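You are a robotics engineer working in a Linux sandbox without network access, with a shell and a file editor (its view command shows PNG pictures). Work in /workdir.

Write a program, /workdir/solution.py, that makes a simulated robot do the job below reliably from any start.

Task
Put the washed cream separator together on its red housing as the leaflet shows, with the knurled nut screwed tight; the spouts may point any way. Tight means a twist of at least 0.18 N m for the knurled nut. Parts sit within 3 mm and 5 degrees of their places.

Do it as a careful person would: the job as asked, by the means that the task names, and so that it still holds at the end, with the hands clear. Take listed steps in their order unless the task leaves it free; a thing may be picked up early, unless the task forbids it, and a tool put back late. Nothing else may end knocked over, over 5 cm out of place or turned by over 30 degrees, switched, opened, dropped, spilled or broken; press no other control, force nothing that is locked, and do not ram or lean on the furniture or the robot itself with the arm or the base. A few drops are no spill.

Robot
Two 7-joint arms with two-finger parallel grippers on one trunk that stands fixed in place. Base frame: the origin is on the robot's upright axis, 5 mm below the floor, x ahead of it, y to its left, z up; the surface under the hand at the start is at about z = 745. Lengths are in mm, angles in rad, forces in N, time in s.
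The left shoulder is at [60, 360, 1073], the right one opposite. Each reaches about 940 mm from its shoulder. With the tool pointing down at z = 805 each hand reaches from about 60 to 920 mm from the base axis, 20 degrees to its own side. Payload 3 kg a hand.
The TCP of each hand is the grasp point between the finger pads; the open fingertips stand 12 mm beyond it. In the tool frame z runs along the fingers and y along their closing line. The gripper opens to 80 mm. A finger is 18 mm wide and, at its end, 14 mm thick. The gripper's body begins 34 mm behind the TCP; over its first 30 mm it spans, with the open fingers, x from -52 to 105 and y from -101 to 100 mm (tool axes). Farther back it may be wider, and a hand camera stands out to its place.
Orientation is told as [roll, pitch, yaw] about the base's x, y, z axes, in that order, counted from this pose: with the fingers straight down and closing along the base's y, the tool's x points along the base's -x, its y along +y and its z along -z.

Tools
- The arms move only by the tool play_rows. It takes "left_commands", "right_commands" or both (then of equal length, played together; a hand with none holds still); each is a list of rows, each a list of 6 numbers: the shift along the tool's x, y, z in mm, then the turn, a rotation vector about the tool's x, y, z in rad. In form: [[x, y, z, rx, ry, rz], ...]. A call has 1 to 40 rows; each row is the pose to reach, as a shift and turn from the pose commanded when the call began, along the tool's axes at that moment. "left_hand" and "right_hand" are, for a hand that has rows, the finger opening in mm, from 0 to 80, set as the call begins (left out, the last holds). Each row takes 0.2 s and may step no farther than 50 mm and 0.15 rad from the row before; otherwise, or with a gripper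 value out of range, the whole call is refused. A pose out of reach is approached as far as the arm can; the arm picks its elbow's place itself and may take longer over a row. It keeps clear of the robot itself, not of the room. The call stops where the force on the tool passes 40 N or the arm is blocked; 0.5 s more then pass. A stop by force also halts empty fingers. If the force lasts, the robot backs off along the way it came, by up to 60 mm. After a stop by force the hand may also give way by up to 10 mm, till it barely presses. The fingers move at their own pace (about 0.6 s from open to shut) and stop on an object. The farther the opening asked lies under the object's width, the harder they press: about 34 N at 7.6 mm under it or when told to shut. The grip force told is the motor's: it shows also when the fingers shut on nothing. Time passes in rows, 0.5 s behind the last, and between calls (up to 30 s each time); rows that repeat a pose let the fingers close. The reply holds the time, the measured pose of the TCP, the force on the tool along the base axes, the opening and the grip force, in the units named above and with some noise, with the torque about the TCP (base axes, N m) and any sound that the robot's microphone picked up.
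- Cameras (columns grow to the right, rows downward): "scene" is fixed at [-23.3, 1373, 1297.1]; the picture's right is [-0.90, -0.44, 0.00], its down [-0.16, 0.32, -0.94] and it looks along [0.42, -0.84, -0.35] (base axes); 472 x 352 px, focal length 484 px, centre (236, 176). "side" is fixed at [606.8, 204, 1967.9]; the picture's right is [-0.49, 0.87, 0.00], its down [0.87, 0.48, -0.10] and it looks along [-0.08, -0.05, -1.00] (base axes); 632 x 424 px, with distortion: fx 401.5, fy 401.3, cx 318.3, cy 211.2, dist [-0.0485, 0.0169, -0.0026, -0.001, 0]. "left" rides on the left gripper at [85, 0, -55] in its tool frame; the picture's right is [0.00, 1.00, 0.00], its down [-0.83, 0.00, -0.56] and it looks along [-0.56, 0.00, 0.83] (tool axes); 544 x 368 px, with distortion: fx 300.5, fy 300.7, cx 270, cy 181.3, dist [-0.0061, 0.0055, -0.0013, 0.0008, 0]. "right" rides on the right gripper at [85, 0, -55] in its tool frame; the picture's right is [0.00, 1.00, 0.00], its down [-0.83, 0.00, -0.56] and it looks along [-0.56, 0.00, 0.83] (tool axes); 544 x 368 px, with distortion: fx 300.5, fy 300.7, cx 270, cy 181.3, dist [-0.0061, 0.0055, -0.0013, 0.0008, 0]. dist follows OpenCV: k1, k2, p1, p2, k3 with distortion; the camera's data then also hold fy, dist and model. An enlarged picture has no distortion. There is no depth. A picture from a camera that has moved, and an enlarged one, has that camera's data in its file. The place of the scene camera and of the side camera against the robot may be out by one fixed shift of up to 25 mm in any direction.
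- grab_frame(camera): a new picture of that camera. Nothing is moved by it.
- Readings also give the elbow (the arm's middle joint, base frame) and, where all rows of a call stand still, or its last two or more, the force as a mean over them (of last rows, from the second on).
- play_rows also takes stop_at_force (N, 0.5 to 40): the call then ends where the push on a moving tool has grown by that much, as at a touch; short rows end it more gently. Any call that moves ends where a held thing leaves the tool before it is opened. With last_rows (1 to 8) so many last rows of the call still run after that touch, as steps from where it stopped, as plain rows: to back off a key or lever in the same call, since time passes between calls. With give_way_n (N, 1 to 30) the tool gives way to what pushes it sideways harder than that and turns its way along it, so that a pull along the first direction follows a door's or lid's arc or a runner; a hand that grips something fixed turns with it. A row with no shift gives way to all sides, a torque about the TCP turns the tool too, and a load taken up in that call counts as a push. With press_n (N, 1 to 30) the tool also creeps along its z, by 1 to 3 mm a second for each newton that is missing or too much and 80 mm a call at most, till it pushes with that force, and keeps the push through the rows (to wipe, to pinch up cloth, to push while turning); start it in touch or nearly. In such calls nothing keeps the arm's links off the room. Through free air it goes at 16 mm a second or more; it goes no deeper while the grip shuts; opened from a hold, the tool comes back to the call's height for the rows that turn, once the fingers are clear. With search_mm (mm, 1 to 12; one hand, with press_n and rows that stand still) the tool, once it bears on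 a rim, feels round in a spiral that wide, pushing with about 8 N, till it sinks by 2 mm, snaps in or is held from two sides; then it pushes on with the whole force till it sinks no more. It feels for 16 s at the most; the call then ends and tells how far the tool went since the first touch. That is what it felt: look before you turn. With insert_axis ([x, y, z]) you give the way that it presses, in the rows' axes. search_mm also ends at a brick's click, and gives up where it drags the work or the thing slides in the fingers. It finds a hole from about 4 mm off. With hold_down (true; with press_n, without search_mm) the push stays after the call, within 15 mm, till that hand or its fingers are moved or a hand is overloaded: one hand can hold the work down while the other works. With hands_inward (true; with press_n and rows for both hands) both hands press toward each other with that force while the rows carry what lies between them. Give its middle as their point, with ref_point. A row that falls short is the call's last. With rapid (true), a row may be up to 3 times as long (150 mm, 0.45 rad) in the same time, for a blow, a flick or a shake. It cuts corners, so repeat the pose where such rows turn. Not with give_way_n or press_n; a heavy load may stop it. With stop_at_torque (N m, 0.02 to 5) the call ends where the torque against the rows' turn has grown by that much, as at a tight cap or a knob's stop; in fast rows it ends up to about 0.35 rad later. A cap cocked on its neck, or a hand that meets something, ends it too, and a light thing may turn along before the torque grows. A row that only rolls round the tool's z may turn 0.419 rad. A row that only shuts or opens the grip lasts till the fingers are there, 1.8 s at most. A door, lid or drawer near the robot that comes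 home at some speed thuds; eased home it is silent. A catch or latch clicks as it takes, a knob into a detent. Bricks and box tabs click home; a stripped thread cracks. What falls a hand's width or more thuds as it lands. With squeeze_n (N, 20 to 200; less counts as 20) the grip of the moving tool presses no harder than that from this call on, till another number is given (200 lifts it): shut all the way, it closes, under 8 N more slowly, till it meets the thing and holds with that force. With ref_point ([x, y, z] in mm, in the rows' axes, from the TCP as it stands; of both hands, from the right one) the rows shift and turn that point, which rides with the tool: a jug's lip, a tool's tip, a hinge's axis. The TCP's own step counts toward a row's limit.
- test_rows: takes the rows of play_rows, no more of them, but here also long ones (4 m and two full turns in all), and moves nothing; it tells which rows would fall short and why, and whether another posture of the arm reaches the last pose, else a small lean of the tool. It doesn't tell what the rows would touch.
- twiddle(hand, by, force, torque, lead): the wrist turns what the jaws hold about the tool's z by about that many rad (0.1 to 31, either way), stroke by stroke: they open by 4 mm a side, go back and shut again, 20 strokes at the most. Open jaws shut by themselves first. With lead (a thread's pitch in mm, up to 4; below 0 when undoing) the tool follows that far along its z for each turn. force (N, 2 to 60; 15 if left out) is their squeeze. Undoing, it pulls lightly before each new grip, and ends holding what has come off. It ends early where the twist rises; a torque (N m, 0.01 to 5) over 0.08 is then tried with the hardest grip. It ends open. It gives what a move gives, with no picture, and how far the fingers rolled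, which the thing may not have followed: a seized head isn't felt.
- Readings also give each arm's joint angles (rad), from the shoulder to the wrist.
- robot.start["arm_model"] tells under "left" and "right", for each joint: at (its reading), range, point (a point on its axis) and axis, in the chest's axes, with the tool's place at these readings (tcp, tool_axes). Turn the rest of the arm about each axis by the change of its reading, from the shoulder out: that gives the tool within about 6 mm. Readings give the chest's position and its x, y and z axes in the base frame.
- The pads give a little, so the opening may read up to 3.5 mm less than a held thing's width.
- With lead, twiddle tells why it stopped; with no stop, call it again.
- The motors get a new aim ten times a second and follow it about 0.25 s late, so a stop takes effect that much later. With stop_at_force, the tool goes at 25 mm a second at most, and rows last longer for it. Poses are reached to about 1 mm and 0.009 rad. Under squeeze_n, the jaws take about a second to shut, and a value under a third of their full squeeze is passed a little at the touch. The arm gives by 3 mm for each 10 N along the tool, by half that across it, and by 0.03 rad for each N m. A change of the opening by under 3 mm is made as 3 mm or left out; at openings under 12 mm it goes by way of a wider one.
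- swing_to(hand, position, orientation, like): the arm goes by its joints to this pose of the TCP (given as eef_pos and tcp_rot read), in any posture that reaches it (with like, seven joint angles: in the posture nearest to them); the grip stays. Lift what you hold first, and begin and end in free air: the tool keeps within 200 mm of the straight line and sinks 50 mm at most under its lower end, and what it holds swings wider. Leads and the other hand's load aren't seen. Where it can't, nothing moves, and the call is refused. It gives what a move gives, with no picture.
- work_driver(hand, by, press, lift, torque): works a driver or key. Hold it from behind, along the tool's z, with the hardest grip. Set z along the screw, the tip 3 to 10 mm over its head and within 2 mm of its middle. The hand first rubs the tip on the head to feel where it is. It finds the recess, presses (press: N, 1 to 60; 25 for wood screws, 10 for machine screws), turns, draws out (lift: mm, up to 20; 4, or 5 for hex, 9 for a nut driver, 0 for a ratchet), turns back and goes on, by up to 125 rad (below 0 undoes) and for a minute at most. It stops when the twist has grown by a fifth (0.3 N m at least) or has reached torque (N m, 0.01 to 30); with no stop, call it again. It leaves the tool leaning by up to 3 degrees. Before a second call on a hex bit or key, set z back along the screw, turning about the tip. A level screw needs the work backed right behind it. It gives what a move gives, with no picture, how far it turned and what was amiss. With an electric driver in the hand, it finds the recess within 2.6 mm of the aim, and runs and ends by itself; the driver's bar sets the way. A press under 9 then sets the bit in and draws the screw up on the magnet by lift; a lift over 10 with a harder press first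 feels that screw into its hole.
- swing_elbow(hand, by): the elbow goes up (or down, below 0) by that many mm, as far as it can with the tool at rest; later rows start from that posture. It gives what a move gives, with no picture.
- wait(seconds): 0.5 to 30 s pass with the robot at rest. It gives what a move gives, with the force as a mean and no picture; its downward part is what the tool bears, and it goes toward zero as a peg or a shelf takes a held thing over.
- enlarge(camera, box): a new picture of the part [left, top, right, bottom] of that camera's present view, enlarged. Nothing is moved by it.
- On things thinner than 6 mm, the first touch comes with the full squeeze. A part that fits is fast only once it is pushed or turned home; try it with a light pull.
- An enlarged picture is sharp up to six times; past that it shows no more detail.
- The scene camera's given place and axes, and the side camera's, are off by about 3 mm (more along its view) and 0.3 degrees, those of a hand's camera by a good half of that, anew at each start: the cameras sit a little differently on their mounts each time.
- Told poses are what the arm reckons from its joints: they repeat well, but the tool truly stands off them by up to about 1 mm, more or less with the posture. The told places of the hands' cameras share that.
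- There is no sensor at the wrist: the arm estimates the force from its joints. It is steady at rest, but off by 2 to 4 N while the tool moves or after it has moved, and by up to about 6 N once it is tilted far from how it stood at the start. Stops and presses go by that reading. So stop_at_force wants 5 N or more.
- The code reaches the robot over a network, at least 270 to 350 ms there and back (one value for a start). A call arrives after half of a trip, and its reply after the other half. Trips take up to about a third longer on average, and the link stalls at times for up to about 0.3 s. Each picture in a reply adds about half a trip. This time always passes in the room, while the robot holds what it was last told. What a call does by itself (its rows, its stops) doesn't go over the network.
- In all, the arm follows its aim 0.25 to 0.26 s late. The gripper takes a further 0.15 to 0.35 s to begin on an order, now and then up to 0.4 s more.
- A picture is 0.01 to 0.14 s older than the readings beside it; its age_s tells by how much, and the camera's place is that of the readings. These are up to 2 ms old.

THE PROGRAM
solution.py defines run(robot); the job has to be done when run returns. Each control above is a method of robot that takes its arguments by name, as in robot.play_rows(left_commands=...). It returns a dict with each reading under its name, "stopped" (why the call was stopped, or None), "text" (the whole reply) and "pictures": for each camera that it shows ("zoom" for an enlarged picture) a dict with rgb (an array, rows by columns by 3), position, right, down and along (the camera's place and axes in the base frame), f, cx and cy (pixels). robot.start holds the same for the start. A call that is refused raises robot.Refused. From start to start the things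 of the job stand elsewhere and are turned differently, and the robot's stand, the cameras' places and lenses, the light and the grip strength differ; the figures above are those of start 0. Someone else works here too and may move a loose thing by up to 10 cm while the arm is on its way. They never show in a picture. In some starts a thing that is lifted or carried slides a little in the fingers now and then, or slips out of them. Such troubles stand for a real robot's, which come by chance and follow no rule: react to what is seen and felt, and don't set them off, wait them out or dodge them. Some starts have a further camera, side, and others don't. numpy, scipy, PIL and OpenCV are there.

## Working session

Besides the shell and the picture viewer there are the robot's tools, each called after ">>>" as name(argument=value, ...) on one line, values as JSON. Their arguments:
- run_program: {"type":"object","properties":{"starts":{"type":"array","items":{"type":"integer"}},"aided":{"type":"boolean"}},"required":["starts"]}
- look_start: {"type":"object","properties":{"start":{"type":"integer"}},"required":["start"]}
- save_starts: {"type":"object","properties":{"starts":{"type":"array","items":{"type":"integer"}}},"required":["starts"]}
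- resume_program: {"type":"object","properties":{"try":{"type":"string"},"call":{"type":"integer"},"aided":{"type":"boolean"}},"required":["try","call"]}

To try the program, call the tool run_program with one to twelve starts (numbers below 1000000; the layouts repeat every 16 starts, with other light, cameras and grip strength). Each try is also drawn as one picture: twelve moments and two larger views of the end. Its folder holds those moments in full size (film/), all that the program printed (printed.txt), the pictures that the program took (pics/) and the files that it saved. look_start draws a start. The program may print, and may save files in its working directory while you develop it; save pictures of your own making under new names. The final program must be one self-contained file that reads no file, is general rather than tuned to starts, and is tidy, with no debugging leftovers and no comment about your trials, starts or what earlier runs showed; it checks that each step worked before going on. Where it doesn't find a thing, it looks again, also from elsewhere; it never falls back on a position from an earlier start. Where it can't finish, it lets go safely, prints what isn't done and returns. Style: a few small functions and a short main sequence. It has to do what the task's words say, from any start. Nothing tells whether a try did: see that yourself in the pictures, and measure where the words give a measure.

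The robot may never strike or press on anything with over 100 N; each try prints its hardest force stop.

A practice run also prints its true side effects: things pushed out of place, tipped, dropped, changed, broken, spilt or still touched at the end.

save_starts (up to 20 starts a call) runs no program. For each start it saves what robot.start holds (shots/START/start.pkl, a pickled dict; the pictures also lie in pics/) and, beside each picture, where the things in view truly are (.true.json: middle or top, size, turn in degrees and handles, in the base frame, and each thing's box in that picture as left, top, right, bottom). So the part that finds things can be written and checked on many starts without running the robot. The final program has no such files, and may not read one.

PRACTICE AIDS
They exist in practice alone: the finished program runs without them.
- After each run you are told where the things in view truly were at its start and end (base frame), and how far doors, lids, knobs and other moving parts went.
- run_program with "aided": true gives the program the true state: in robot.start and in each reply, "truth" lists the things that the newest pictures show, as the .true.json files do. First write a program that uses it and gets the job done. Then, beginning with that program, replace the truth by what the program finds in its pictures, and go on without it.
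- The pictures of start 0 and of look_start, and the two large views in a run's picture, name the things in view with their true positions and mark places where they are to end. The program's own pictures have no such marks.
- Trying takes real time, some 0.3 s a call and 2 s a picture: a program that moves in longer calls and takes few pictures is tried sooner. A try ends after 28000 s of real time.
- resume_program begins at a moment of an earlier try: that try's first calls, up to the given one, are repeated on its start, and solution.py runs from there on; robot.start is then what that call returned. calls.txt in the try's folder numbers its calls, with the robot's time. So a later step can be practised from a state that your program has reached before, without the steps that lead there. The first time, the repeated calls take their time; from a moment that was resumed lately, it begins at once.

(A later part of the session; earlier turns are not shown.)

View /workdir/pics/m1.png

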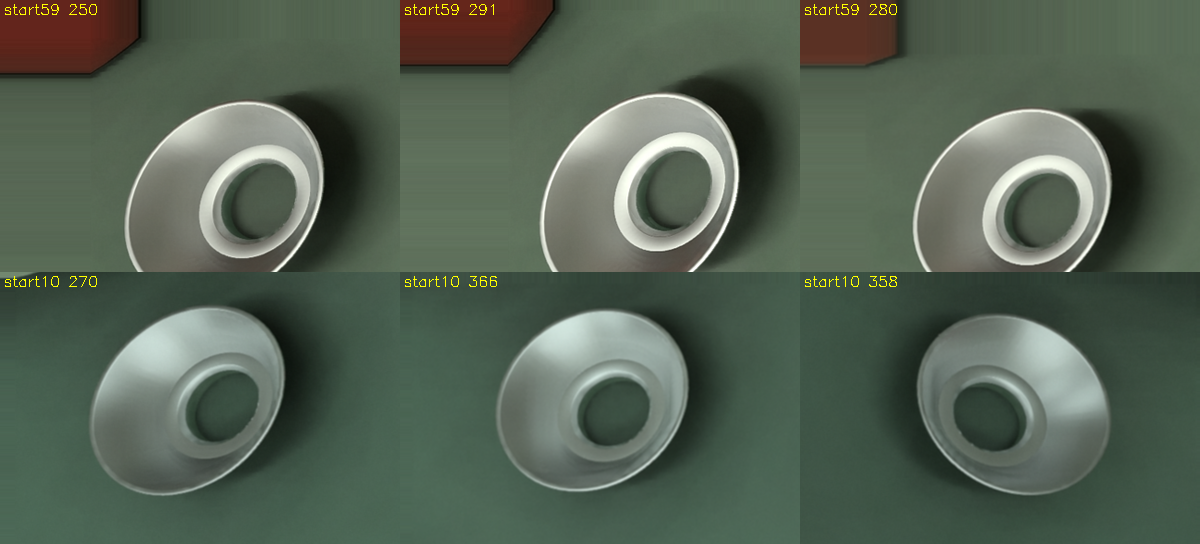

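```bash
cd /workdir && cat mk.sh && wc -l src/* && cat src/a_parts.py src/b_view.py
```

```text
cat src/[a-y]_*.py "$@" > solution.py
  228 src/a_parts.py
  188 src/b_view.py
  219 src/c_hand.py
  177 src/d_bench.py
   92 src/e_plan.py
  287 src/f_act.py
  156 src/g_main.py
 1347 total
"""Assemble the cream separator on its red housing, in the leaflet's order.

Every part is a solid of revolution. The hand cameras find it by fitting its circular
edges: on the table, again in the fingers, and once more on its seat.
Poses are 4 x 4 matrices in the base frame (mm); a part's origin is the middle of its foot.
"""
from collections import Counter
from contextlib import suppress
from dataclasses import dataclass, replace
from functools import cached_property, lru_cache
from itertools import combinations, combinations_with_replacement, product

import cv2
import numpy as np
from scipy.spatial.transform import Rotation

RNG = np.random.default_rng(0)


class Trouble(Exception):
    """A step did not work."""


# ---------------------------------------------------------------- poses

def pose(place=(0, 0, 0), turn=(0, 0, 0)):
    matrix = np.eye(4)
    matrix[:3, :3], matrix[:3, 3] = Rotation.from_rotvec(turn).as_matrix(), place
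    return matrix


def apply(matrix, points):
    return np.asarray(points) @ matrix[:3, :3].T + matrix[:3, 3]


def raised(matrix, by):
    return pose((0, 0, by)) @ matrix


def turn_of(matrix):
    return Rotation.from_matrix(matrix[:3, :3]).as_rotvec()


def yaw_of(matrix):
    return np.arctan2(-matrix[0, 1], matrix[1, 1])


def turned(matrix, by):
    """The pose turned on the spot about the upright."""
    return pose(matrix[:3, 3], (0, 0, by)) @ pose(-matrix[:3, 3]) @ matrix


def tilt_of(matrix):
    return np.arccos(np.clip(matrix[2, 2], -1, 1))


def unit(vectors):
    return vectors / np.maximum(np.linalg.norm(vectors, axis=-1, keepdims=True), 1e-9)


def apart(a, b):
    """Level distance between two poses."""
    return np.hypot(*(a - b)[:2, 3])


def circles(rims, count):
    """Points and tangents of level circles, given as (radius, height)."""
    angle = np.linspace(0, 2 * np.pi, count, endpoint=False)
    outward = np.column_stack([np.cos(angle), np.sin(angle), 0 * angle])
    return np.vstack([outward * r + (0, 0, z) for r, z in rims]), np.tile(np.cross((0, 0, 1), outward), (len(rims), 1))


inv = np.linalg.inv
DOWN = pose(turn=(0, np.pi, 0))


# ---------------------------------------------------------------- the parts

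@dataclass
class Grip:
    radius: float           # of the wall that is pinched; 0 for a grip across the middle
    height: float           # of the contact on the part
    beyond: float           # how far beyond the TCP the contact lies
    width: float            # what the opening reads with the part held
    opening: float
    lean: float = 0.3       # the most that the tool may lean to gain reach
    slant: float = 0.0      # of the wall

    def depth(self, part):
        """How far the fingertips reach down past the part's top."""
        return part.height - self.height + 12 - self.beyond

    def tool(self, at, yaw, side=1, lean=0.0):
        """The tool's pose for this grip on a part at `at`."""
        facing = at @ pose(turn=(0, 0, yaw - yaw_of(at)))
        wall = pose((0, side * self.radius, self.height), (-side * self.slant, 0, 0))
        return facing @ wall @ pose(turn=(0, -lean, 0)) @ DOWN @ pose((0, 0, -self.beyond))


@dataclass
class Bar:
    """A spout's pipe, or the rest under the ring: a block along the part's x."""
    low: tuple
    high: tuple
    hues: tuple

    def distances(self, points):
        outside = np.maximum(self.low - points, points - self.high)
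        return np.linalg.norm(np.maximum(outside, 0), axis=-1) + np.minimum(outside.max(-1), 0)


@dataclass(eq=False)
class Part:
    name: str
    outline: list           # cross-section, as (radius, height)
    rims: list              # the circles that show as edges
    grips: list             # the last one is for where it lies right on the table
    hues: tuple = None      # None for grey, white and black
    bar: Bar = None
    cord: float = 0.0       # radius of a round section about the rims

    def upturned(self, rims, grip):
        outline = [(r, self.height - z) for r, z in self.outline]
        return Part(f"upturned {self.name}", outline, rims, [grip], self.hues)

    @property
    def radius(self):
        return max(r for r, _ in self.outline)

    @property
    def height(self):
        return max(z for _, z in self.outline)

    @cached_property
    def points(self):
        body, _ = circles(self.outline, 16)
        if self.cord or not self.bar:
            return body
        return np.vstack([body, np.linspace(self.bar.low, np.multiply(self.bar.high, (1, 1, 0)), 8)])

    @cached_property
    def section(self):
        """Signed distance to the outline, at four cells to the mm, from 40 mm under the foot."""
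        solid = np.zeros((900, 640), np.uint8)
        cv2.fillPoly(solid, [np.round(np.add(self.outline, (0, 40)) * 4).astype(np.int32)], 1)
        return (cv2.distanceTransform(1 - solid, cv2.DIST_L2, 5) - cv2.distanceTransform(solid, cv2.DIST_L2, 5)) / 4

    def distances(self, points):
        x, y, z = np.moveaxis(points, -1, 0)
        row, column = np.clip((z + 40) * 4 + 0.5, 0, 899), np.clip(np.hypot(x, y) * 4 + 0.5, 0, 639)
        to_body = self.section[row.astype(int), column.astype(int)]
        return np.minimum(to_body, self.bar.distances(points)) if self.bar else to_body


RED, ORANGE, WOOD, YELLOW, BLUE = (-30, 28), (3, 52), (8, 80), (26, 92), (188, 255)
HOUSING = Part("housing",
               [(0, 0), (80, 0), (80, 40), (60, 85), (60, 115), (55, 115), (55, 85), (16, 85), (16, 93), (5, 93),
                (5, 107), (3, 111), (0, 111)],
               [(60, 115), (55, 115), (16, 93), (3, 111)], [], RED)
BASE = Part("bowl base",
            [(0, 0), (37.8, 0), (37.8, 15.5), (35, 15.5), (35, 6), (24, 6), (13, 21), (10, 21), (10, 66), (8, 68),
             (8, 84), (6.3, 86), (0, 86)],
            [(37.8, 14.8), (24.2, 6), (4.6, 86), (37.8, 0)], [Grip(0, 55, 3, 19.6, 40)])
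RING = Part("rubber ring", [(29, 2.4), (31.5, 0), (34, 2.4), (31.5, 4.8)], [(31.4, 2.4)],
            [Grip(31.4, 2.4, 6.5, 5.2, 12, lean=0.6, slant=0.25), Grip(31.4, 2.4, 8.5, 5.2, 14)],
            bar=Bar((-45, -11, -12), (45, 11, 0), WOOD), cord=2.4)
DISC = Part("cone disc",
            [(26, 0), (27.7, 0.5), (16.1, 15.2), (14.6, 15.2), (14.6, 19), (10.8, 19), (10.8, 13.5), (15, 13.5)],
            [(10.8, 19), (14.6, 19), (27.7, 0.5)], [Grip(0, 18, 10.6, 28, 42, lean=0.1)])
NECKED = Part("necked disc", [(26, 0), (27.7, 0.5), (14.5, 16.5), (14.5, 33), (10.8, 33), (10.8, 14), (15, 14)],
              [(10.8, 33), (14.5, 33), (27.7, 0.5)], [Grip(0, 27, 5.5, 28.7, 46, lean=0.6)])
HOOD = Part("bowl hood",
            [(31, 0), (34, 0), (34, 26), (19, 46), (19, 62), (8.7, 62), (8.7, 58), (16, 58), (16, 45), (31, 25)],
            [(8.7, 62), (19, 62), (19, 46), (34, 26), (34, 0)], [Grip(0, 54, 6, 37.4, 56)])
NUT = Part("knurled nut", [(8.2, 0), (16, 0), (16, 12), (8.2, 12)],
           [(8.2, 12), (16, 12), (16.2, 0)], [Grip(0, 9, 6.5, 31.5, 46)], YELLOW)
SKIM = Part("skim milk spout",
            [(42, 0), (54, 0), (54, 7), (58, 7), (58, 37), (55, 37), (55, 10), (42, 10), (42, 21), (33.7, 33),
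             (31.3, 33), (39, 21)],
            [(58, 37), (55, 37), (31.3, 33), (58, 7)], [Grip(56.5, 34, 8.5, 3.4, 12)],
            BLUE, Bar((60, -10, 4), (146, 10, 28), BLUE))
CREAM = Part("cream spout",
             [(35, 0), (54, 0), (54, 7), (58, 7), (58, 45), (55, 45), (55, 10), (35, 10), (25.5, 24), (23, 24),
              (32, 10)],
             [(58, 45), (55, 45), (23, 24), (58, 7)], [Grip(56.5, 37, 4, 3.4, 14)],
             YELLOW, Bar((60, -10, 4), (146, 10, 28), YELLOW))
CHAMBER = Part("float chamber",
               [(5, 7), (51, 7), (51, 0), (54, 0), (54, 4), (58, 4), (58, 43), (55, 43), (55, 10), (32, 10), (32, 29),
                (29, 29), (29, 10), (5, 10)],
               [(58, 43), (55, 43), (32, 29), (29, 29)], [Grip(56.5, 35, 4, 3.2, 14)])
FLOAT = Part("float", [(0, 0), (24, 0), (26, 3), (26, 14), (22, 17), (7, 17), (7, 29), (0, 29)],
             [(26, 14), (7, 29), (26, 3)], [Grip(0, 25, 7.8, 13, 21)], ORANGE)
TANK = Part("milk tank",
            [(4.5, 6), (51, 6), (51, 0), (54, 0), (54, 7), (58, 7), (92.3, 38), (110.3, 115), (115.2, 115),
             (115.2, 118), (107.2, 118), (89.5, 38.5), (55.5, 9), (4.5, 9)],
            [(115.2, 118), (107.2, 118), (4.5, 9), (89.5, 38.5), (92.3, 38)],
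            [Grip(104.3, 98, 3, 3.6, 36, lean=0.1, slant=0.235)])

# What may land upside down when it slips from the fingers, and the part that it is.
UPTURNED = {DISC.upturned([(27.7, 18.5), (10.8, 5.5), (15, 5.5)], Grip(0, 18.5, 5, 55, 68)): DISC,
            NUT.upturned([(9.4, 12), (16, 12), (16.2, 0)], Grip(0, 9, 9, 31.5, 42)): NUT}

# The leaflet's steps: each part, and the height of its seat over the housing's foot
# (for the nut: where it has just taken its thread).
STEPS = [(BASE, 93), (RING, 99), (DISC, 102), (DISC, 108), (DISC, 114), (DISC, 120), (NECKED, 126), (HOOD, 103),
         (NUT, 174), (SKIM, 108), (CREAM, 138), (CHAMBER, 176), (FLOAT, 186), (TANK, 212)]


@dataclass(eq=False)
class Thing:
    """A part at a pose, and the share of its edges that a picture showed there."""
    part: Part
    at: np.ndarray
    support: float = 0.0

    @property
    def kind(self):
        """The part that it is, whichever way up it lies."""
        return UPTURNED.get(self.part, self.part)

    @property
    def top(self):
        return self.at[2, 3] + self.part.height

    def distances(self, points):
        return self.part.distances(apply(inv(self.at), points))


# ---------------------------------------------------------------- seeing

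BINS = 8    # edge directions told apart


class View:
    """A hand camera's picture, with the distance to the nearest edge of each direction."""

    def __init__(self, picture, camera, tool, opening):
        self.rgb, self.f, self.middle = picture["rgb"], picture["f"], (picture["cx"], picture["cy"])
        self.camera, self.tool, self.opening = camera, tool, opening

    def project(self, points):
        local = apply(inv(self.camera), points)
        return local[..., :2] / np.maximum(local[..., 2:], 1) * self.f + self.middle

    def sample(self, image, points):
        pixels = np.round(self.project(points)).astype(int)
        return image[np.clip(pixels[..., 1], 0, len(image) - 1), np.clip(pixels[..., 0], 0, image.shape[1] - 1)]

    @cached_property
    def free(self):
        """Where the picture shows the room: not its border, not the fingers."""
        mask = np.zeros(self.rgb.shape[:2], np.uint8)
        mask[3:-3, 3:-3] = 1
        for block in ([(0, 12.5), (14.5, 12.5), (0, -6.5), (15.5, -6.5)], [(7, -5), (16, -5), (17, -34), (36, -34)]):
            for sign in (-1, 1):
                corners = [(x, sign * (self.opening / 2 + y - 0.5), z) for y, z in block for x in (-10, 10)]
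                pixels = self.project(apply(self.tool, corners)).astype(np.int32)
                cv2.fillConvexPoly(mask, cv2.convexHull(pixels), 0)
        return mask > 0

    @cached_property
    def gaps(self):
        smooth = cv2.GaussianBlur(np.sqrt(self.rgb.astype(np.float32) + 6), (0, 0), 0.8 if self.f < 450 else 1.2)
        dx, dy = (cv2.Sobel(smooth, cv2.CV_32F, *order) * 100 for order in ((1, 0), (0, 1)))
        channel = np.argmax(dx ** 2 + dy ** 2, axis=2)[..., None]
        dx, dy = (np.take_along_axis(d, channel, 2)[..., 0] for d in (dx, dy))
        grain = max(np.percentile(np.hypot(dx, dy), 40), 12)
        edges = cv2.Canny(dx.astype(np.int16), dy.astype(np.int16), 2 * grain, 4 * grain, L2gradient=True) > 0
        angle = 2 * np.arctan2(dy, dx)
        along = [edges & (np.cos(angle - 2 * np.pi * i / BINS) > 0.72) for i in range(BINS)]
        return np.vstack([cv2.distanceTransform((~m).astype(np.uint8), cv2.DIST_L2, 5) for m in along])

    def directions(self, points, tangents):
        step = self.project(points + tangents) - self.project(points)
        return np.round(np.arctan2(step[..., 0], -step[..., 1]) * BINS / np.pi) % BINS

    def misses(self, points, directions):
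        """Pixels from each of the points (poses x points x 3) to an edge that runs its way."""
        rows, columns = self.rgb.shape[:2]
        pixels = self.project(points).astype(np.float32)
        inside = np.clip(pixels, 0, np.float32([columns - 1, rows - 1]))
        stacked = (inside[..., 1] + directions * rows).astype(np.float32)
        return cv2.remap(self.gaps, inside[..., 0], stacked, cv2.INTER_LINEAR) + np.abs(pixels - inside).sum(-1)

    def likeness(self, points, tangents):
        """For each set of points: how much more the picture's edges run along them than across."""
        directions = self.directions(points, tangents)
        along, across = (np.clip(1.2 - self.misses(points, (directions + turn) % BINS) / 2.5, 0, 1).mean(1)
                         for turn in (0, BINS // 2))
        return along - 0.6 * across

    def tint(self, hues):
        """The picture's saturation where its hue lies between these two, else 0."""
        hue, saturation, _ = cv2.split(cv2.cvtColor(cv2.blur(np.float32(self.rgb), (3, 3)), cv2.COLOR_RGB2HSV))
        return saturation * ((hue - hues[0]) % 360 < hues[1] - hues[0]) * self.free

    def scale(self, point):
        """Pixels to the mm at a point."""
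        return self.f / max(apply(inv(self.camera), point)[2], 30)


def rim_points(view, thing, others=()):
    """Points and tangents, in the thing's frame, of those of its rims that the view shows."""
    points, tangents = circles(thing.part.rims, 720)
    steps = view.project(apply(thing.at, points + tangents)) - view.project(apply(thing.at, points))
    weights = np.sqrt(np.linalg.norm(steps, axis=1) * np.hypot(*points[:, :2].T))
    weights = np.cumsum(weights * view.sample(view.free, apply(thing.at, points)))
    chosen = np.unique(np.searchsorted(weights, np.linspace(0, weights[-1], 240)))
    points, tangents = points[chosen], tangents[chosen]
    if thing.part.cord:
        aside = unit(np.cross(tangents, points - (inv(thing.at) @ view.camera)[:3, 3]))
        points = points + thing.part.cord * aside * np.resize((1, -1), (len(points), 1))
    placed = apply(thing.at, points)
    rays = placed[:, None] + unit(view.camera[:3, 3] - placed)[:, None] * np.arange(1, 200)[:, None]
    open_rays = [body.distances(rays).min(1) > -0.4 for body in (thing, *others)]
    shown = np.all([view.sample(view.free, placed), *open_rays], axis=0)
    return points[shown], tangents[shown]


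def align(view, points, tangents, at, spread, pivot, draws):
    """The pose near `at` that lays the points on the picture's edges (cross-entropy search).

    `spread` tells how far it may shift along and turn about its own axes, the turns about `pivot`.
    """
    directions = view.directions(apply(at, points), tangents @ at[:3, :3].T)
    scale, arms = view.scale(apply(at, points.mean(0))), points - pivot
    mean, covariance, reach = np.zeros(6), np.eye(6), max(3, 0.6 * scale * max(spread))
    for count in [draws] + [300] * 13:
        trials = RNG.multivariate_normal(mean, covariance, count)
        steps = trials * spread
        moved = arms @ Rotation.from_rotvec(steps[:, 3:]).as_matrix().transpose(0, 2, 1) + steps[:, None, :3]
        misses = view.misses(apply(at, moved + pivot), directions)
        cost = np.minimum(misses, reach).mean(1) + 0.01 * (trials ** 2).sum(1)
        best = trials[np.argsort(cost)[:30]]
        covariance = 0.8 * (best - mean).T @ (best - mean) / len(best) + 0.1 * covariance
        mean, reach = best.mean(0), max(2.5, 0.7 * reach)
    return at @ pose(pivot + (mean * spread)[:3], (mean * spread)[3:]) @ pose(-pivot)


def support(view, points, tangents, at):
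    """The share of the points that lie on an edge of the picture."""
    if len(points) < 20:
        return 0.0
    placed = apply(at, points)
    misses = view.misses(placed[None], view.directions(placed, tangents @ at[:3, :3].T))
    return float(np.mean(misses < max(1.2, 0.4 * view.scale(placed.mean(0)))))


def fit(view, thing, spread, others=(), pivot=None):
    """The thing as the picture shows it, near where it is expected."""
    pivot = np.array((0, 0, thing.part.height) if pivot is None else pivot, float)
    results = []
    while len(results) < 3 and not any(result.support > 0.9 for result in results):
        found = Thing(thing.part, thing.at)
        for narrow, draws in ((spread, 2000), (np.minimum(spread, (1.5, 1.5, 3, 0.03, 0.03, 0)), 300)):
            points, tangents = rim_points(view, found, others)
            if len(points) >= 20:
                found.at = align(view, points, tangents, found.at, np.array(narrow), pivot, draws)
        found.support = support(view, *rim_points(view, found, others), found.at)
        results.append(found)
    return max(results, key=lambda result: result.support)


def fit_freely(view, thing, spreads, others=(), pivot=None):
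    """Fit with one spread after the other, taking a wider one only where it explains the picture clearly better."""
    best = Thing(thing.part, thing.at)
    for spread in spreads:
        seen = fit(view, thing, spread, others, pivot)
        best = seen if seen.support > best.support + 0.08 else best
        if best.support > 0.85:
            break
    return best


def candidates(view, part, level):
    """Where the picture may show a part that stands at that level, the likeliest first."""
    coloured = view.tint(part.hues) > 0.35 if part.hues else view.tint((0, 360)) < 0.42
    pixels = np.argwhere(cv2.blur(np.float32(coloured), (25, 25))[::2, ::2] > 0.08)[:, ::-1] * 2
    rays = np.column_stack([(pixels - view.middle) / view.f, np.ones(len(pixels))]) @ view.camera[:3, :3].T
    rays = rays[unit(rays)[:, 2] < -0.45]
    places = view.camera[:3, 3] + rays * (level + part.height - view.camera[2, 3]) / rays[:, 2:] - (0, 0, part.height)
    rims = {(r + side * part.cord, z) for r, z in part.rims[:3] for side in (-1, 1)}
    for count, kept in ((7, 1500), (32, 300)):
        points, tangents = circles(rims, count)
        scores = np.concatenate([[]] + [view.likeness(places[i:i + 5000, None] + points, tangents)
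                                        for i in range(0, len(places), 5000)])
        best = np.argsort(-scores)[:kept]
        places, scores = places[best], scores[best]
    peaks = []
    for place, score in zip(places, scores):
        if all(np.linalg.norm(place - peak.at[:3, 3]) > part.radius for peak in peaks):
            peaks.append(Thing(part, pose(place), score))
    return peaks


def along_bar(view, thing):
    """The thing, turned to where the picture shows its bar; None for a spout whose pipe is hidden."""
    bar = thing.part.bar
    if not bar:
        return thing
    points = list(product(np.arange(bar.low[0], bar.high[0], 4), (-8, 0, 8), [(bar.low[2] + bar.high[2]) / 2]))
    tint = view.tint(bar.hues)
    ways = [thing.at @ pose(turn=(0, 0, angle)) for angle in np.arange(0, 2 * np.pi, 0.05)]
    best = max(ways, key=lambda way: view.sample(tint, apply(way, points)).mean())
    shown = np.mean(view.sample(tint, apply(best, points)) > 0.3)
    return replace(thing, at=best) if shown > 0.5 or thing.part is RING else None


def pad_edges(opening):
    """Points and tangents of the edges of the black finger pads, in the tool frame."""
    lines = [((8.8, 9.45, -4), (8.8, 9.45, 8)), ((-6, 8.2, -5.6), (7, 8.2, -5.6)), ((-8.7, 2, -5.6), (-8.7, 7, -5.6))]
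    ends = np.array([(np.add(line, (0, opening / 2, 0))) * (1, sign, 1) for line in lines for sign in (-1, 1)])
    points = np.vstack([np.linspace(a, b, 20) for a, b in ends])
    return points, np.repeat(unit(ends[:, 1] - ends[:, 0]), 20, axis=0)
```

```bash
cd /workdir && cat src/c_hand.py src/d_bench.py
```

```text
# ---------------------------------------------------------------- a hand

def camera_pose(picture):
    axes = np.column_stack([picture[axis] for axis in ("right", "down", "along")])
    return pose(picture["position"], Rotation.from_matrix(axes).as_rotvec())


@lru_cache
def hand_points(opening):
    """Points of the fingers, the palm, the box on its back, the camera and the wrist, in the tool frame."""
    gap = opening / 2
    blocks = [((-8, gap, -5), (8, gap + 14, 12), 8), ((-11, gap + 13, -34), (11, gap + 25, -22), 12),
              ((-19, 0, -35), (19, 101, -34), 9), ((-28, 0, -105), (28, 101, -70), 35),
              ((-55, 0, -82), (-28, 19, -43), 20), ((82, 0, -75), (110, 14, -50), 15),
              ((-45, 0, -150), (65, 70, -115), 40)]
    half = np.vstack([list(product(*(np.linspace(a, b, int(np.ceil((b - a) / step)) + 1) for a, b in zip(low, high))))
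                      for low, high, step in blocks])
    return np.vstack([half, half * (1, -1, 1)])


def clearance(points, things):
    return min((thing.distances(points).min() for thing in things), default=np.inf)


def lines(corners, step):
    """Poses along straight lines from corner to corner, each line eased in and out."""
    poses = []
    for start, goal in zip(corners, corners[1:]):
        change = inv(start) @ goal
        shift, turn = change[:3, 3], turn_of(change)
        count = int(np.ceil(max(np.linalg.norm(shift) / step, np.linalg.norm(turn) / 0.135, 1e-6)))
        shares = [1.0] if count == 1 else np.append(np.arange(count) + 0.5, count) / count
        poses += [start @ pose(shift * share, turn * share) for share in shares]
    return poses


class Hand:
    """One arm with its gripper and camera. `aim` is the pose last commanded, `pose` the measured one."""

    def __init__(self, robot, side):
        self.robot, self.side, self.sign = robot, side, 1 if side == "left" else -1
        self.reply, self.picture = robot.start, robot.start["pictures"][side]
        self.shoulder = np.add(robot.start["chest position"], robot.start["arm_model"][side]["point"][0])
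        self.roll_range = robot.start["arm_model"][side]["range"][6]
        self.rest = pose(self.shoulder + (320, 40, 70)) @ DOWN
        self.aim = self.pose
        self.told_mount = self.mount = inv(self.pose) @ camera_pose(self.picture)
        self.load = None    # what the fingers hold, with its pose in the tool frame

    def reading(self, name):
        return np.array(self.reply[f"{self.side}_{name}"], float)

    @property
    def pose(self):
        return pose(self.reading("eef_pos"), Rotation.from_euler("xyz", self.reading("tcp_rot")).as_rotvec()) @ DOWN

    @property
    def opening(self):
        return float(self.reading("opening"))

    @property
    def held(self):
        """The load's pose in the base frame."""
        return self.pose @ self.load.at

    def bearing(self, at):
        x, y = at[:2, 3] - self.shoulder[:2]
        return np.arctan2(y, x)

    def roll(self, tool):
        """About what the last joint reads at this pose."""
        return (self.sign * (yaw_of(tool) - self.bearing(tool)) + 3.9) % (2 * np.pi) - 3.9

    def wrist(self, tool):
        x, y, _ = apply(inv(tool), self.shoulder)
        return apply(tool, 88 * unit(np.array((x, y, 0))) - (0, 0, 207))

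    def wrist_points(self, tool):
        return self.wrist(tool) + circles([(70, -55)], 12)[0]

    def strain(self, tool):
        """0 where the arm is at ease, rising as it is stretched or folded, infinite out of reach."""
        span = np.linalg.norm(self.wrist(tool) - self.shoulder)
        return max(0, span - 685, (245 - span) / 2) / 20 if 188 < span < 712 else np.inf

    def rows(self, poses):
        changes = [inv(self.aim) @ goal for goal in poses]
        rows = np.array([[*change[:3, 3], *turn_of(change)] for change in changes])
        rows[:, 5] = np.unwrap(rows[:, 5])
        return {f"{self.side}_commands": rows.tolist()}

    def call(self, control, **arguments):
        try:
            self.reply = control(**arguments)
        except self.robot.Refused as refusal:
            raise Trouble(str(refusal)) from refusal

    def play(self, poses, opening=None, **options):
        """One call of rows through these poses. A stop is trouble, unless it is the touch that was asked for."""
        if opening is not None:
            options[f"{self.side}_hand"] = float(opening)
        self.call(self.robot.play_rows, **self.rows(poses), **options)
        stop, error = self.reply["stopped"], inv(self.pose) @ poses[-1]
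        if stop and "as was asked" in stop:
            way = unit((poses[-1] - self.aim)[:3, 3])
            self.aim = pose(way * (way @ (self.pose - self.aim)[:3, 3])) @ self.aim
        elif stop or np.linalg.norm(error[:3, 3]) > 8 or np.linalg.norm(turn_of(error)) > 0.1:
            self.aim = self.pose
            raise Trouble(stop or f"the {self.side} hand fell short")
        else:
            self.aim = poses[-1]

    def follow(self, poses, **options):
        for first in range(0, len(poses), 22):
            self.play(poses[first:first + 22], **options)
            if self.reply["stopped"]:
                break

    def move(self, *goals, step=45, **options):
        self.follow(lines([self.aim, *goals], step), **options)

    def feel(self, goal):
        """Go slowly to the goal, or till something is touched. Tells how much of the way is left."""
        way, start = (goal - self.aim)[:3, 3], self.pose
        lefts = [left for left in [*range(300, 4, -4), 4, 3, 2, 1] if left < np.linalg.norm(way)] + [0]
        self.move(*[pose(-left * unit(way)) @ goal for left in lefts], stop_at_force=8)
        return (way - (self.pose - start)[:3, 3]) @ unit(way)

    def settle(self, goal):
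        self.move(goal, step=15)
        self.trim(goal)

    def trim(self, goal):
        """Take out the error that friction leaves."""
        for _ in range(3):
            error = (goal - self.pose)[:3, 3]
            if np.abs(error).max() < 0.4:
                break
            self.play([pose(np.clip(0.7 * error, -1, 1)) @ self.aim] * 2)

    def anchor(self):
        """In free air: bring the reckoned aim back to the measured pose, so that errors don't add up."""
        error = inv(self.aim) @ self.pose
        self.aim = self.aim @ pose(error[:3, 3], turn_of(error) / 3)

    def route(self, start, end):
        """Corners of the way between two poses, such that the wrist rolls within its range."""
        yaw = self.bearing(end) - self.bearing(start) + self.sign * (self.roll(end) - self.roll(start))
        halfway = [turned(pose((end - start)[:3, 3] / 2) @ start, yaw / 2)] if abs(yaw) > 2.5 else []
        return [start, *halfway, end]

    def travel(self, goal, level, opening=None):
        """Go up, across and down to the goal, the hand and its load passing over that level."""
        start, *corners = self.route(self.over(self.aim, level), self.over(goal, level))
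        if not np.allclose(start, self.aim):
            self.move(start, step=30)
        self.move(*corners, goal, opening=opening)
        self.anchor()

    def fold(self):
        """Go to rest by the joints, which brings back an elbow that has drifted to the side."""
        self.call(self.robot.swing_to, hand=self.side, position=self.rest[:3, 3].tolist(), orientation=[0, 0, 0],
                  like=[0, -0.8, 0, 2.6, 0, 1.3, 0])
        self.aim = self.pose

    def points(self):
        """Points of the hand and its load, in the tool frame."""
        load = [apply(self.load.at, self.load.part.points)] if self.load else []
        return np.vstack([hand_points(40), *load])

    def over(self, tool, level):
        """The pose, raised till the hand and its load are over that level."""
        return raised(tool, max(0, level - apply(tool, self.points())[:, 2].min()))

    def grip(self, opening):
        self.play([self.aim] * 3, opening)

    def look(self, points=None):
        """A picture, enlarged on the points if some are given."""
        size = np.array(self.picture["rgb"].shape[1::-1])
        low, high = np.zeros(2), size
        if points is not None:
            pixels = np.clip(View(self.picture, self.pose @ self.mount, self.pose, 0).project(points), 0, size)
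            span = size * np.clip((np.ptp(pixels, axis=0) / size).max(), 0.18, 1)
            low = np.clip((pixels.min(0) + pixels.max(0) - span) / 2, 0, size - span)
            high = low + span
        picture = self.robot.enlarge(camera=self.side, box=[int(v) for v in (*low, *high)])["pictures"]["zoom"]
        tool = camera_pose(picture) @ inv(self.told_mount)
        return View(picture, tool @ self.mount, tool, self.opening)

    def look_at(self, *things):
        rims = [[(r + 10, z + extra) for r, z in thing.part.rims for extra in (-4, 4)] for thing in things]
        return self.look(np.vstack([apply(thing.at, circles(wider, 12)[0]) for thing, wider in zip(things, rims)]))

    def look_at_load(self, around=(), also=()):
        """Measure anew how the load lies in the fingers. Gives the picture."""
        part = self.load.part
        if not -2.5 < self.opening - part.grips[0].width < 3:
            raise Trouble(f"the {part.name} is not held as it should be")
        view = self.look_at(Thing(part, self.held), *also)
        spreads = [(shift, shift, shift, tilt, tilt, 0) for shift, tilt in ((0.7, 0.012), (2, 0.06), (5, 0.2))]
        seen = fit_freely(view, Thing(part, view.tool @ self.load.at), spreads, around, inv(self.load.at)[:3, 3])
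        if seen.support < 0.6:
            raise Trouble(f"the {part.name} does not show in the fingers")
        self.load = Thing(part, inv(view.tool) @ seen.at)
        return view

    def calibrate(self):
        """Find how the camera truly sits on its mount, from where it sees the finger pads."""
        for opening in (40, 30, 50):
            self.grip(opening)
            points, tangents = pad_edges(self.opening)
            view = self.look(apply(self.pose, points * 1.3))
            seen = align(view, points, tangents, view.tool, np.array((2.5, 2.5, 2.5, 0, 0, 0)), np.zeros(3), 4000)
            if support(view, points, tangents, seen) > 0.6:
                self.mount = inv(seen) @ view.camera
                return


# ---------------------------------------------------------------- what is where

ROUGH_TABLE = 745   # only to begin the search with: the housing's foot gives the true height

# Places to look down on, which between them cover what the hands can reach.
LOOKOUTS = [(400, 380), (640, 250), (400, -330), (640, -220), (420, -20), (640, -450), (420, 20), (600, 560)]


def overlaps(thing, others):
    return any(apart(thing.at, other.at) < max(thing.part.radius, other.part.radius) for other in others)


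class Bench:
    """The two hands, the stack from the housing up, and the loose things that have been seen."""

    def __init__(self, robot):
        self.hands = [Hand(robot, "left"), Hand(robot, "right")]
        self.stack, self.loose = [], []
        self.on_table = []  # where things have been seen standing: there the table is sure to be
        self.bars = {}      # where a bar is that stays behind when its part is taken: the ring's rest
        self.axes = {}      # for each hand: where it has seen the housing
        self.yaws = {}      # for each part: which way it was turned over the stack
        self.tries = 0      # how often the present step has been begun before

    @property
    def steps(self):
        """The steps that are still to be done."""
        return STEPS[len(self.stack[1:]):]

    @property
    def table(self):
        return self.stack[0].at[2, 3] if self.stack else ROUGH_TABLE

    @property
    def clear(self):
        """The level over which nothing is in the way."""
        return max([self.table + TANK.height] + [thing.top for thing in self.stack]) + 20

    @property
    def rim(self):
        """The uppermost of the parts that make up the stack's outer wall."""
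        return [thing for thing in self.stack if thing.part.radius > 50][-1]

    def seat(self, height):
        return pose((*self.rim.at[:2, 3], self.table + height))

    def other(self, hand):
        return self.hands[hand is self.hands[0]]

    def nearer(self, at):
        return min(self.hands, key=lambda hand: apart(hand.rest, at))

    def park(self, hand):
        if np.linalg.norm(hand.aim - hand.rest) > 12:
            hand.travel(pose((130, 0, 0)) @ hand.rest, self.clear)
            hand.fold()

    def go(self, hand, goal, opening=None):
        self.park(self.other(hand))
        hand.travel(goal, self.clear, opening)

    def lowered(self, hand, tool):
        """The pose at the least height at which the hand and its load keep clear of everything."""
        by_stack = apart(tool @ hand.load.at, self.rim.at) < HOUSING.radius + hand.load.part.radius + 15
        tool = hand.over(raised(tool, -500), self.clear if by_stack else self.table + 22)
        points = np.vstack([apply(tool, hand.points()), hand.wrist_points(tool)])
        near = [thing for thing in self.stack + self.loose if apart(thing.at, tool) < 400]
        lifts = [next((lift + 8 for lift in np.arange(thing.top - self.table, -8, -8)
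                       if thing.distances(points + (0, 0, lift)).min() < 18), 0) for thing in near]
        return raised(tool, max([0, *lifts]))

    def carry(self, hand, goal):
        """Take the load to the goal low over whatever lies on the way, so that it cannot fall far."""
        path = [self.lowered(hand, tool) for tool in [hand.aim, *lines(hand.route(hand.aim, goal), 30)]]
        heights = [tool[2, 3] for tool in path]
        path = [raised(tool, max(heights[max(i - 1, 0):i + 2]) - heights[i]) for i, tool in enumerate(path)]
        hand.move(*path[:-1], goal, step=35)
        hand.anchor()

    def has_lost(self, part):
        """Whether the next step takes such a part, and one of them is unaccounted for."""
        missing = Counter(due for due, _ in self.steps) - Counter(thing.kind for thing in self.loose)
        return bool(self.stack) and part in missing and part is self.steps[0][0]

    def search(self, parts):
        """Look down from one place after the other. Tells whether all these parts have been seen."""
        places = LOOKOUTS + [(x + 50, y - 110) for x, y in LOOKOUTS]
        while Counter(parts) - Counter(thing.kind for thing in self.loose):
            if not places:
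                return False
            self.scan(places.pop(0))
        return True

    def scan(self, place):
        """Look down on a place and note the things that are new."""
        hand = self.hands[int(place[1] < 0)]
        way = np.array((place[0], max(place[1], -380))) - hand.shoulder[:2]
        post = pose((*hand.shoulder[:2] + unit(way) * np.clip(np.hypot(*way), 330, 600), self.table + 400))
        self.go(hand, turned(post, hand.bearing(pose((*place, 0)))) @ pose(turn=(0, 0.25, 0)) @ DOWN, 80)
        view = hand.look()
        parts = Counter([HOUSING] + [part for part, _ in STEPS]) - Counter(thing.part for thing in self.stack)
        parts.update(upturned for upturned, part in UPTURNED.items() if self.has_lost(part))
        guesses = [guess for part in parts for guess in candidates(view, part, self.table) if guess.support > 0.5]
        guesses.sort(key=lambda guess: -guess.support)
        tried, misses = [], 0
        for guess in guesses:
            known = self.stack + self.loose
            if misses > 3 or guess in tried or overlaps(guess, known) or len(rim_points(view, guess, known)[0]) < 80:
                continue
            rivals = [rival for rival in guesses if rival.support > guess.support - 0.2
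                      and apart(rival.at, guess.at) < 40]
            tried += rivals
            close = hand.look_at(*rivals)
            best = max((self.examine(close, rival) for rival in rivals), key=lambda thing: thing.support)
            if best.support < 0.75 or overlaps(best, known):
                misses += 1
            elif best := along_bar(view, best):
                self.note(best)

    def examine(self, view, guess):
        """Fit a guess to a closer picture. A lost part may have fallen, and so may lie tilted."""
        tilts = (0, 0.2) if self.has_lost(guess.kind) else (0,)
        seen = fit_freely(view, guess, [(4, 4, 6, tilt, tilt, 0) for tilt in tilts], self.stack + self.loose)
        if tilt_of(seen.at) > 0.05:     # its distance is then unsure, but it has to touch the table
            sight, lowest = (seen.at - view.camera)[:3, 3], apply(seen.at, seen.part.points)[:, 2].min()
            seen.at = pose(sight / sight[2] * (self.table - lowest)) @ seen.at
        return seen

    def note(self, thing):
        self.loose.append(thing)
        self.on_table.append(thing.at)
        on_rest = not self.stack or tilt_of(thing.at) < 0.05 and thing.at[2, 3] > self.table + 6
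        if thing.part is RING and on_rest:
            self.bars[RING] = thing.at

    def round_stack(self, hand, *posts):
        """Take the hand to one pose after the other that looks on the next seat, beginning with these."""
        part, height = self.steps[0]
        for yaw in (0, 0.6, -0.6):
            over = turned(self.seat(height + part.height + 85), hand.bearing(self.rim.at) + yaw)
            leaning = [over @ pose((-20 - 150 * lean, 0, 0), (0, -lean, 0)) @ DOWN for lean in (0, 0.15, 0.3)]
            posts += (min(leaning, key=hand.strain),)
        for post in posts:
            self.go(hand, hand.over(post, self.clear), 80)
            yield post

    def measure_stack(self, hand, *posts):
        if not any(self.follow_rim(hand.look_at(self.rim), (3, 3, 3, 0, 0, 0)) for _ in self.round_stack(hand, *posts)):
            raise Trouble(f"the {self.rim.part.name} does not show from close by")

    def follow_rim(self, view, spread, load=()):
        """Shift the stack to where this picture shows its rim, if it shows enough of it."""
        others = [thing for thing in (*load, *self.stack) if thing is not self.rim]
        seen = fit(view, self.rim, spread, others)
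        if seen.support < 0.7 or len(rim_points(view, seen, others)[0]) < 50:
            return False
        shift = pose((seen.at - self.rim.at)[:3, 3])
        for thing in self.stack:
            thing.at = shift @ thing.at
        return True

    def follow_pipes(self, view):
        """Turn the spouts on the stack to where this picture shows their pipes."""
        for part in (SKIM, CREAM):
            if seen := along_bar(view, Thing(part, self.seat(dict(STEPS)[part]))):
                self.yaws[part] = yaw_of(seen.at)
        for thing in self.stack:
            thing.at = turned(thing.at, self.yaws.get(thing.part, 0) - yaw_of(thing.at))

    def free_places(self, part):
        """Places for a part on the table, in front of the housing and amid those where things have stood."""
        places = [pose((*(a + b)[:2, 3] / 2, self.table)) for a, b in combinations_with_replacement(self.on_table, 2)]
        around = circles([(r, 10) for r in np.linspace(0, part.radius, 6)], 24)[0]
        return [place for place in places if place[0, 3] < self.rim.at[0, 3]
                and clearance(apply(place, around), self.stack + self.loose) > 30]
```

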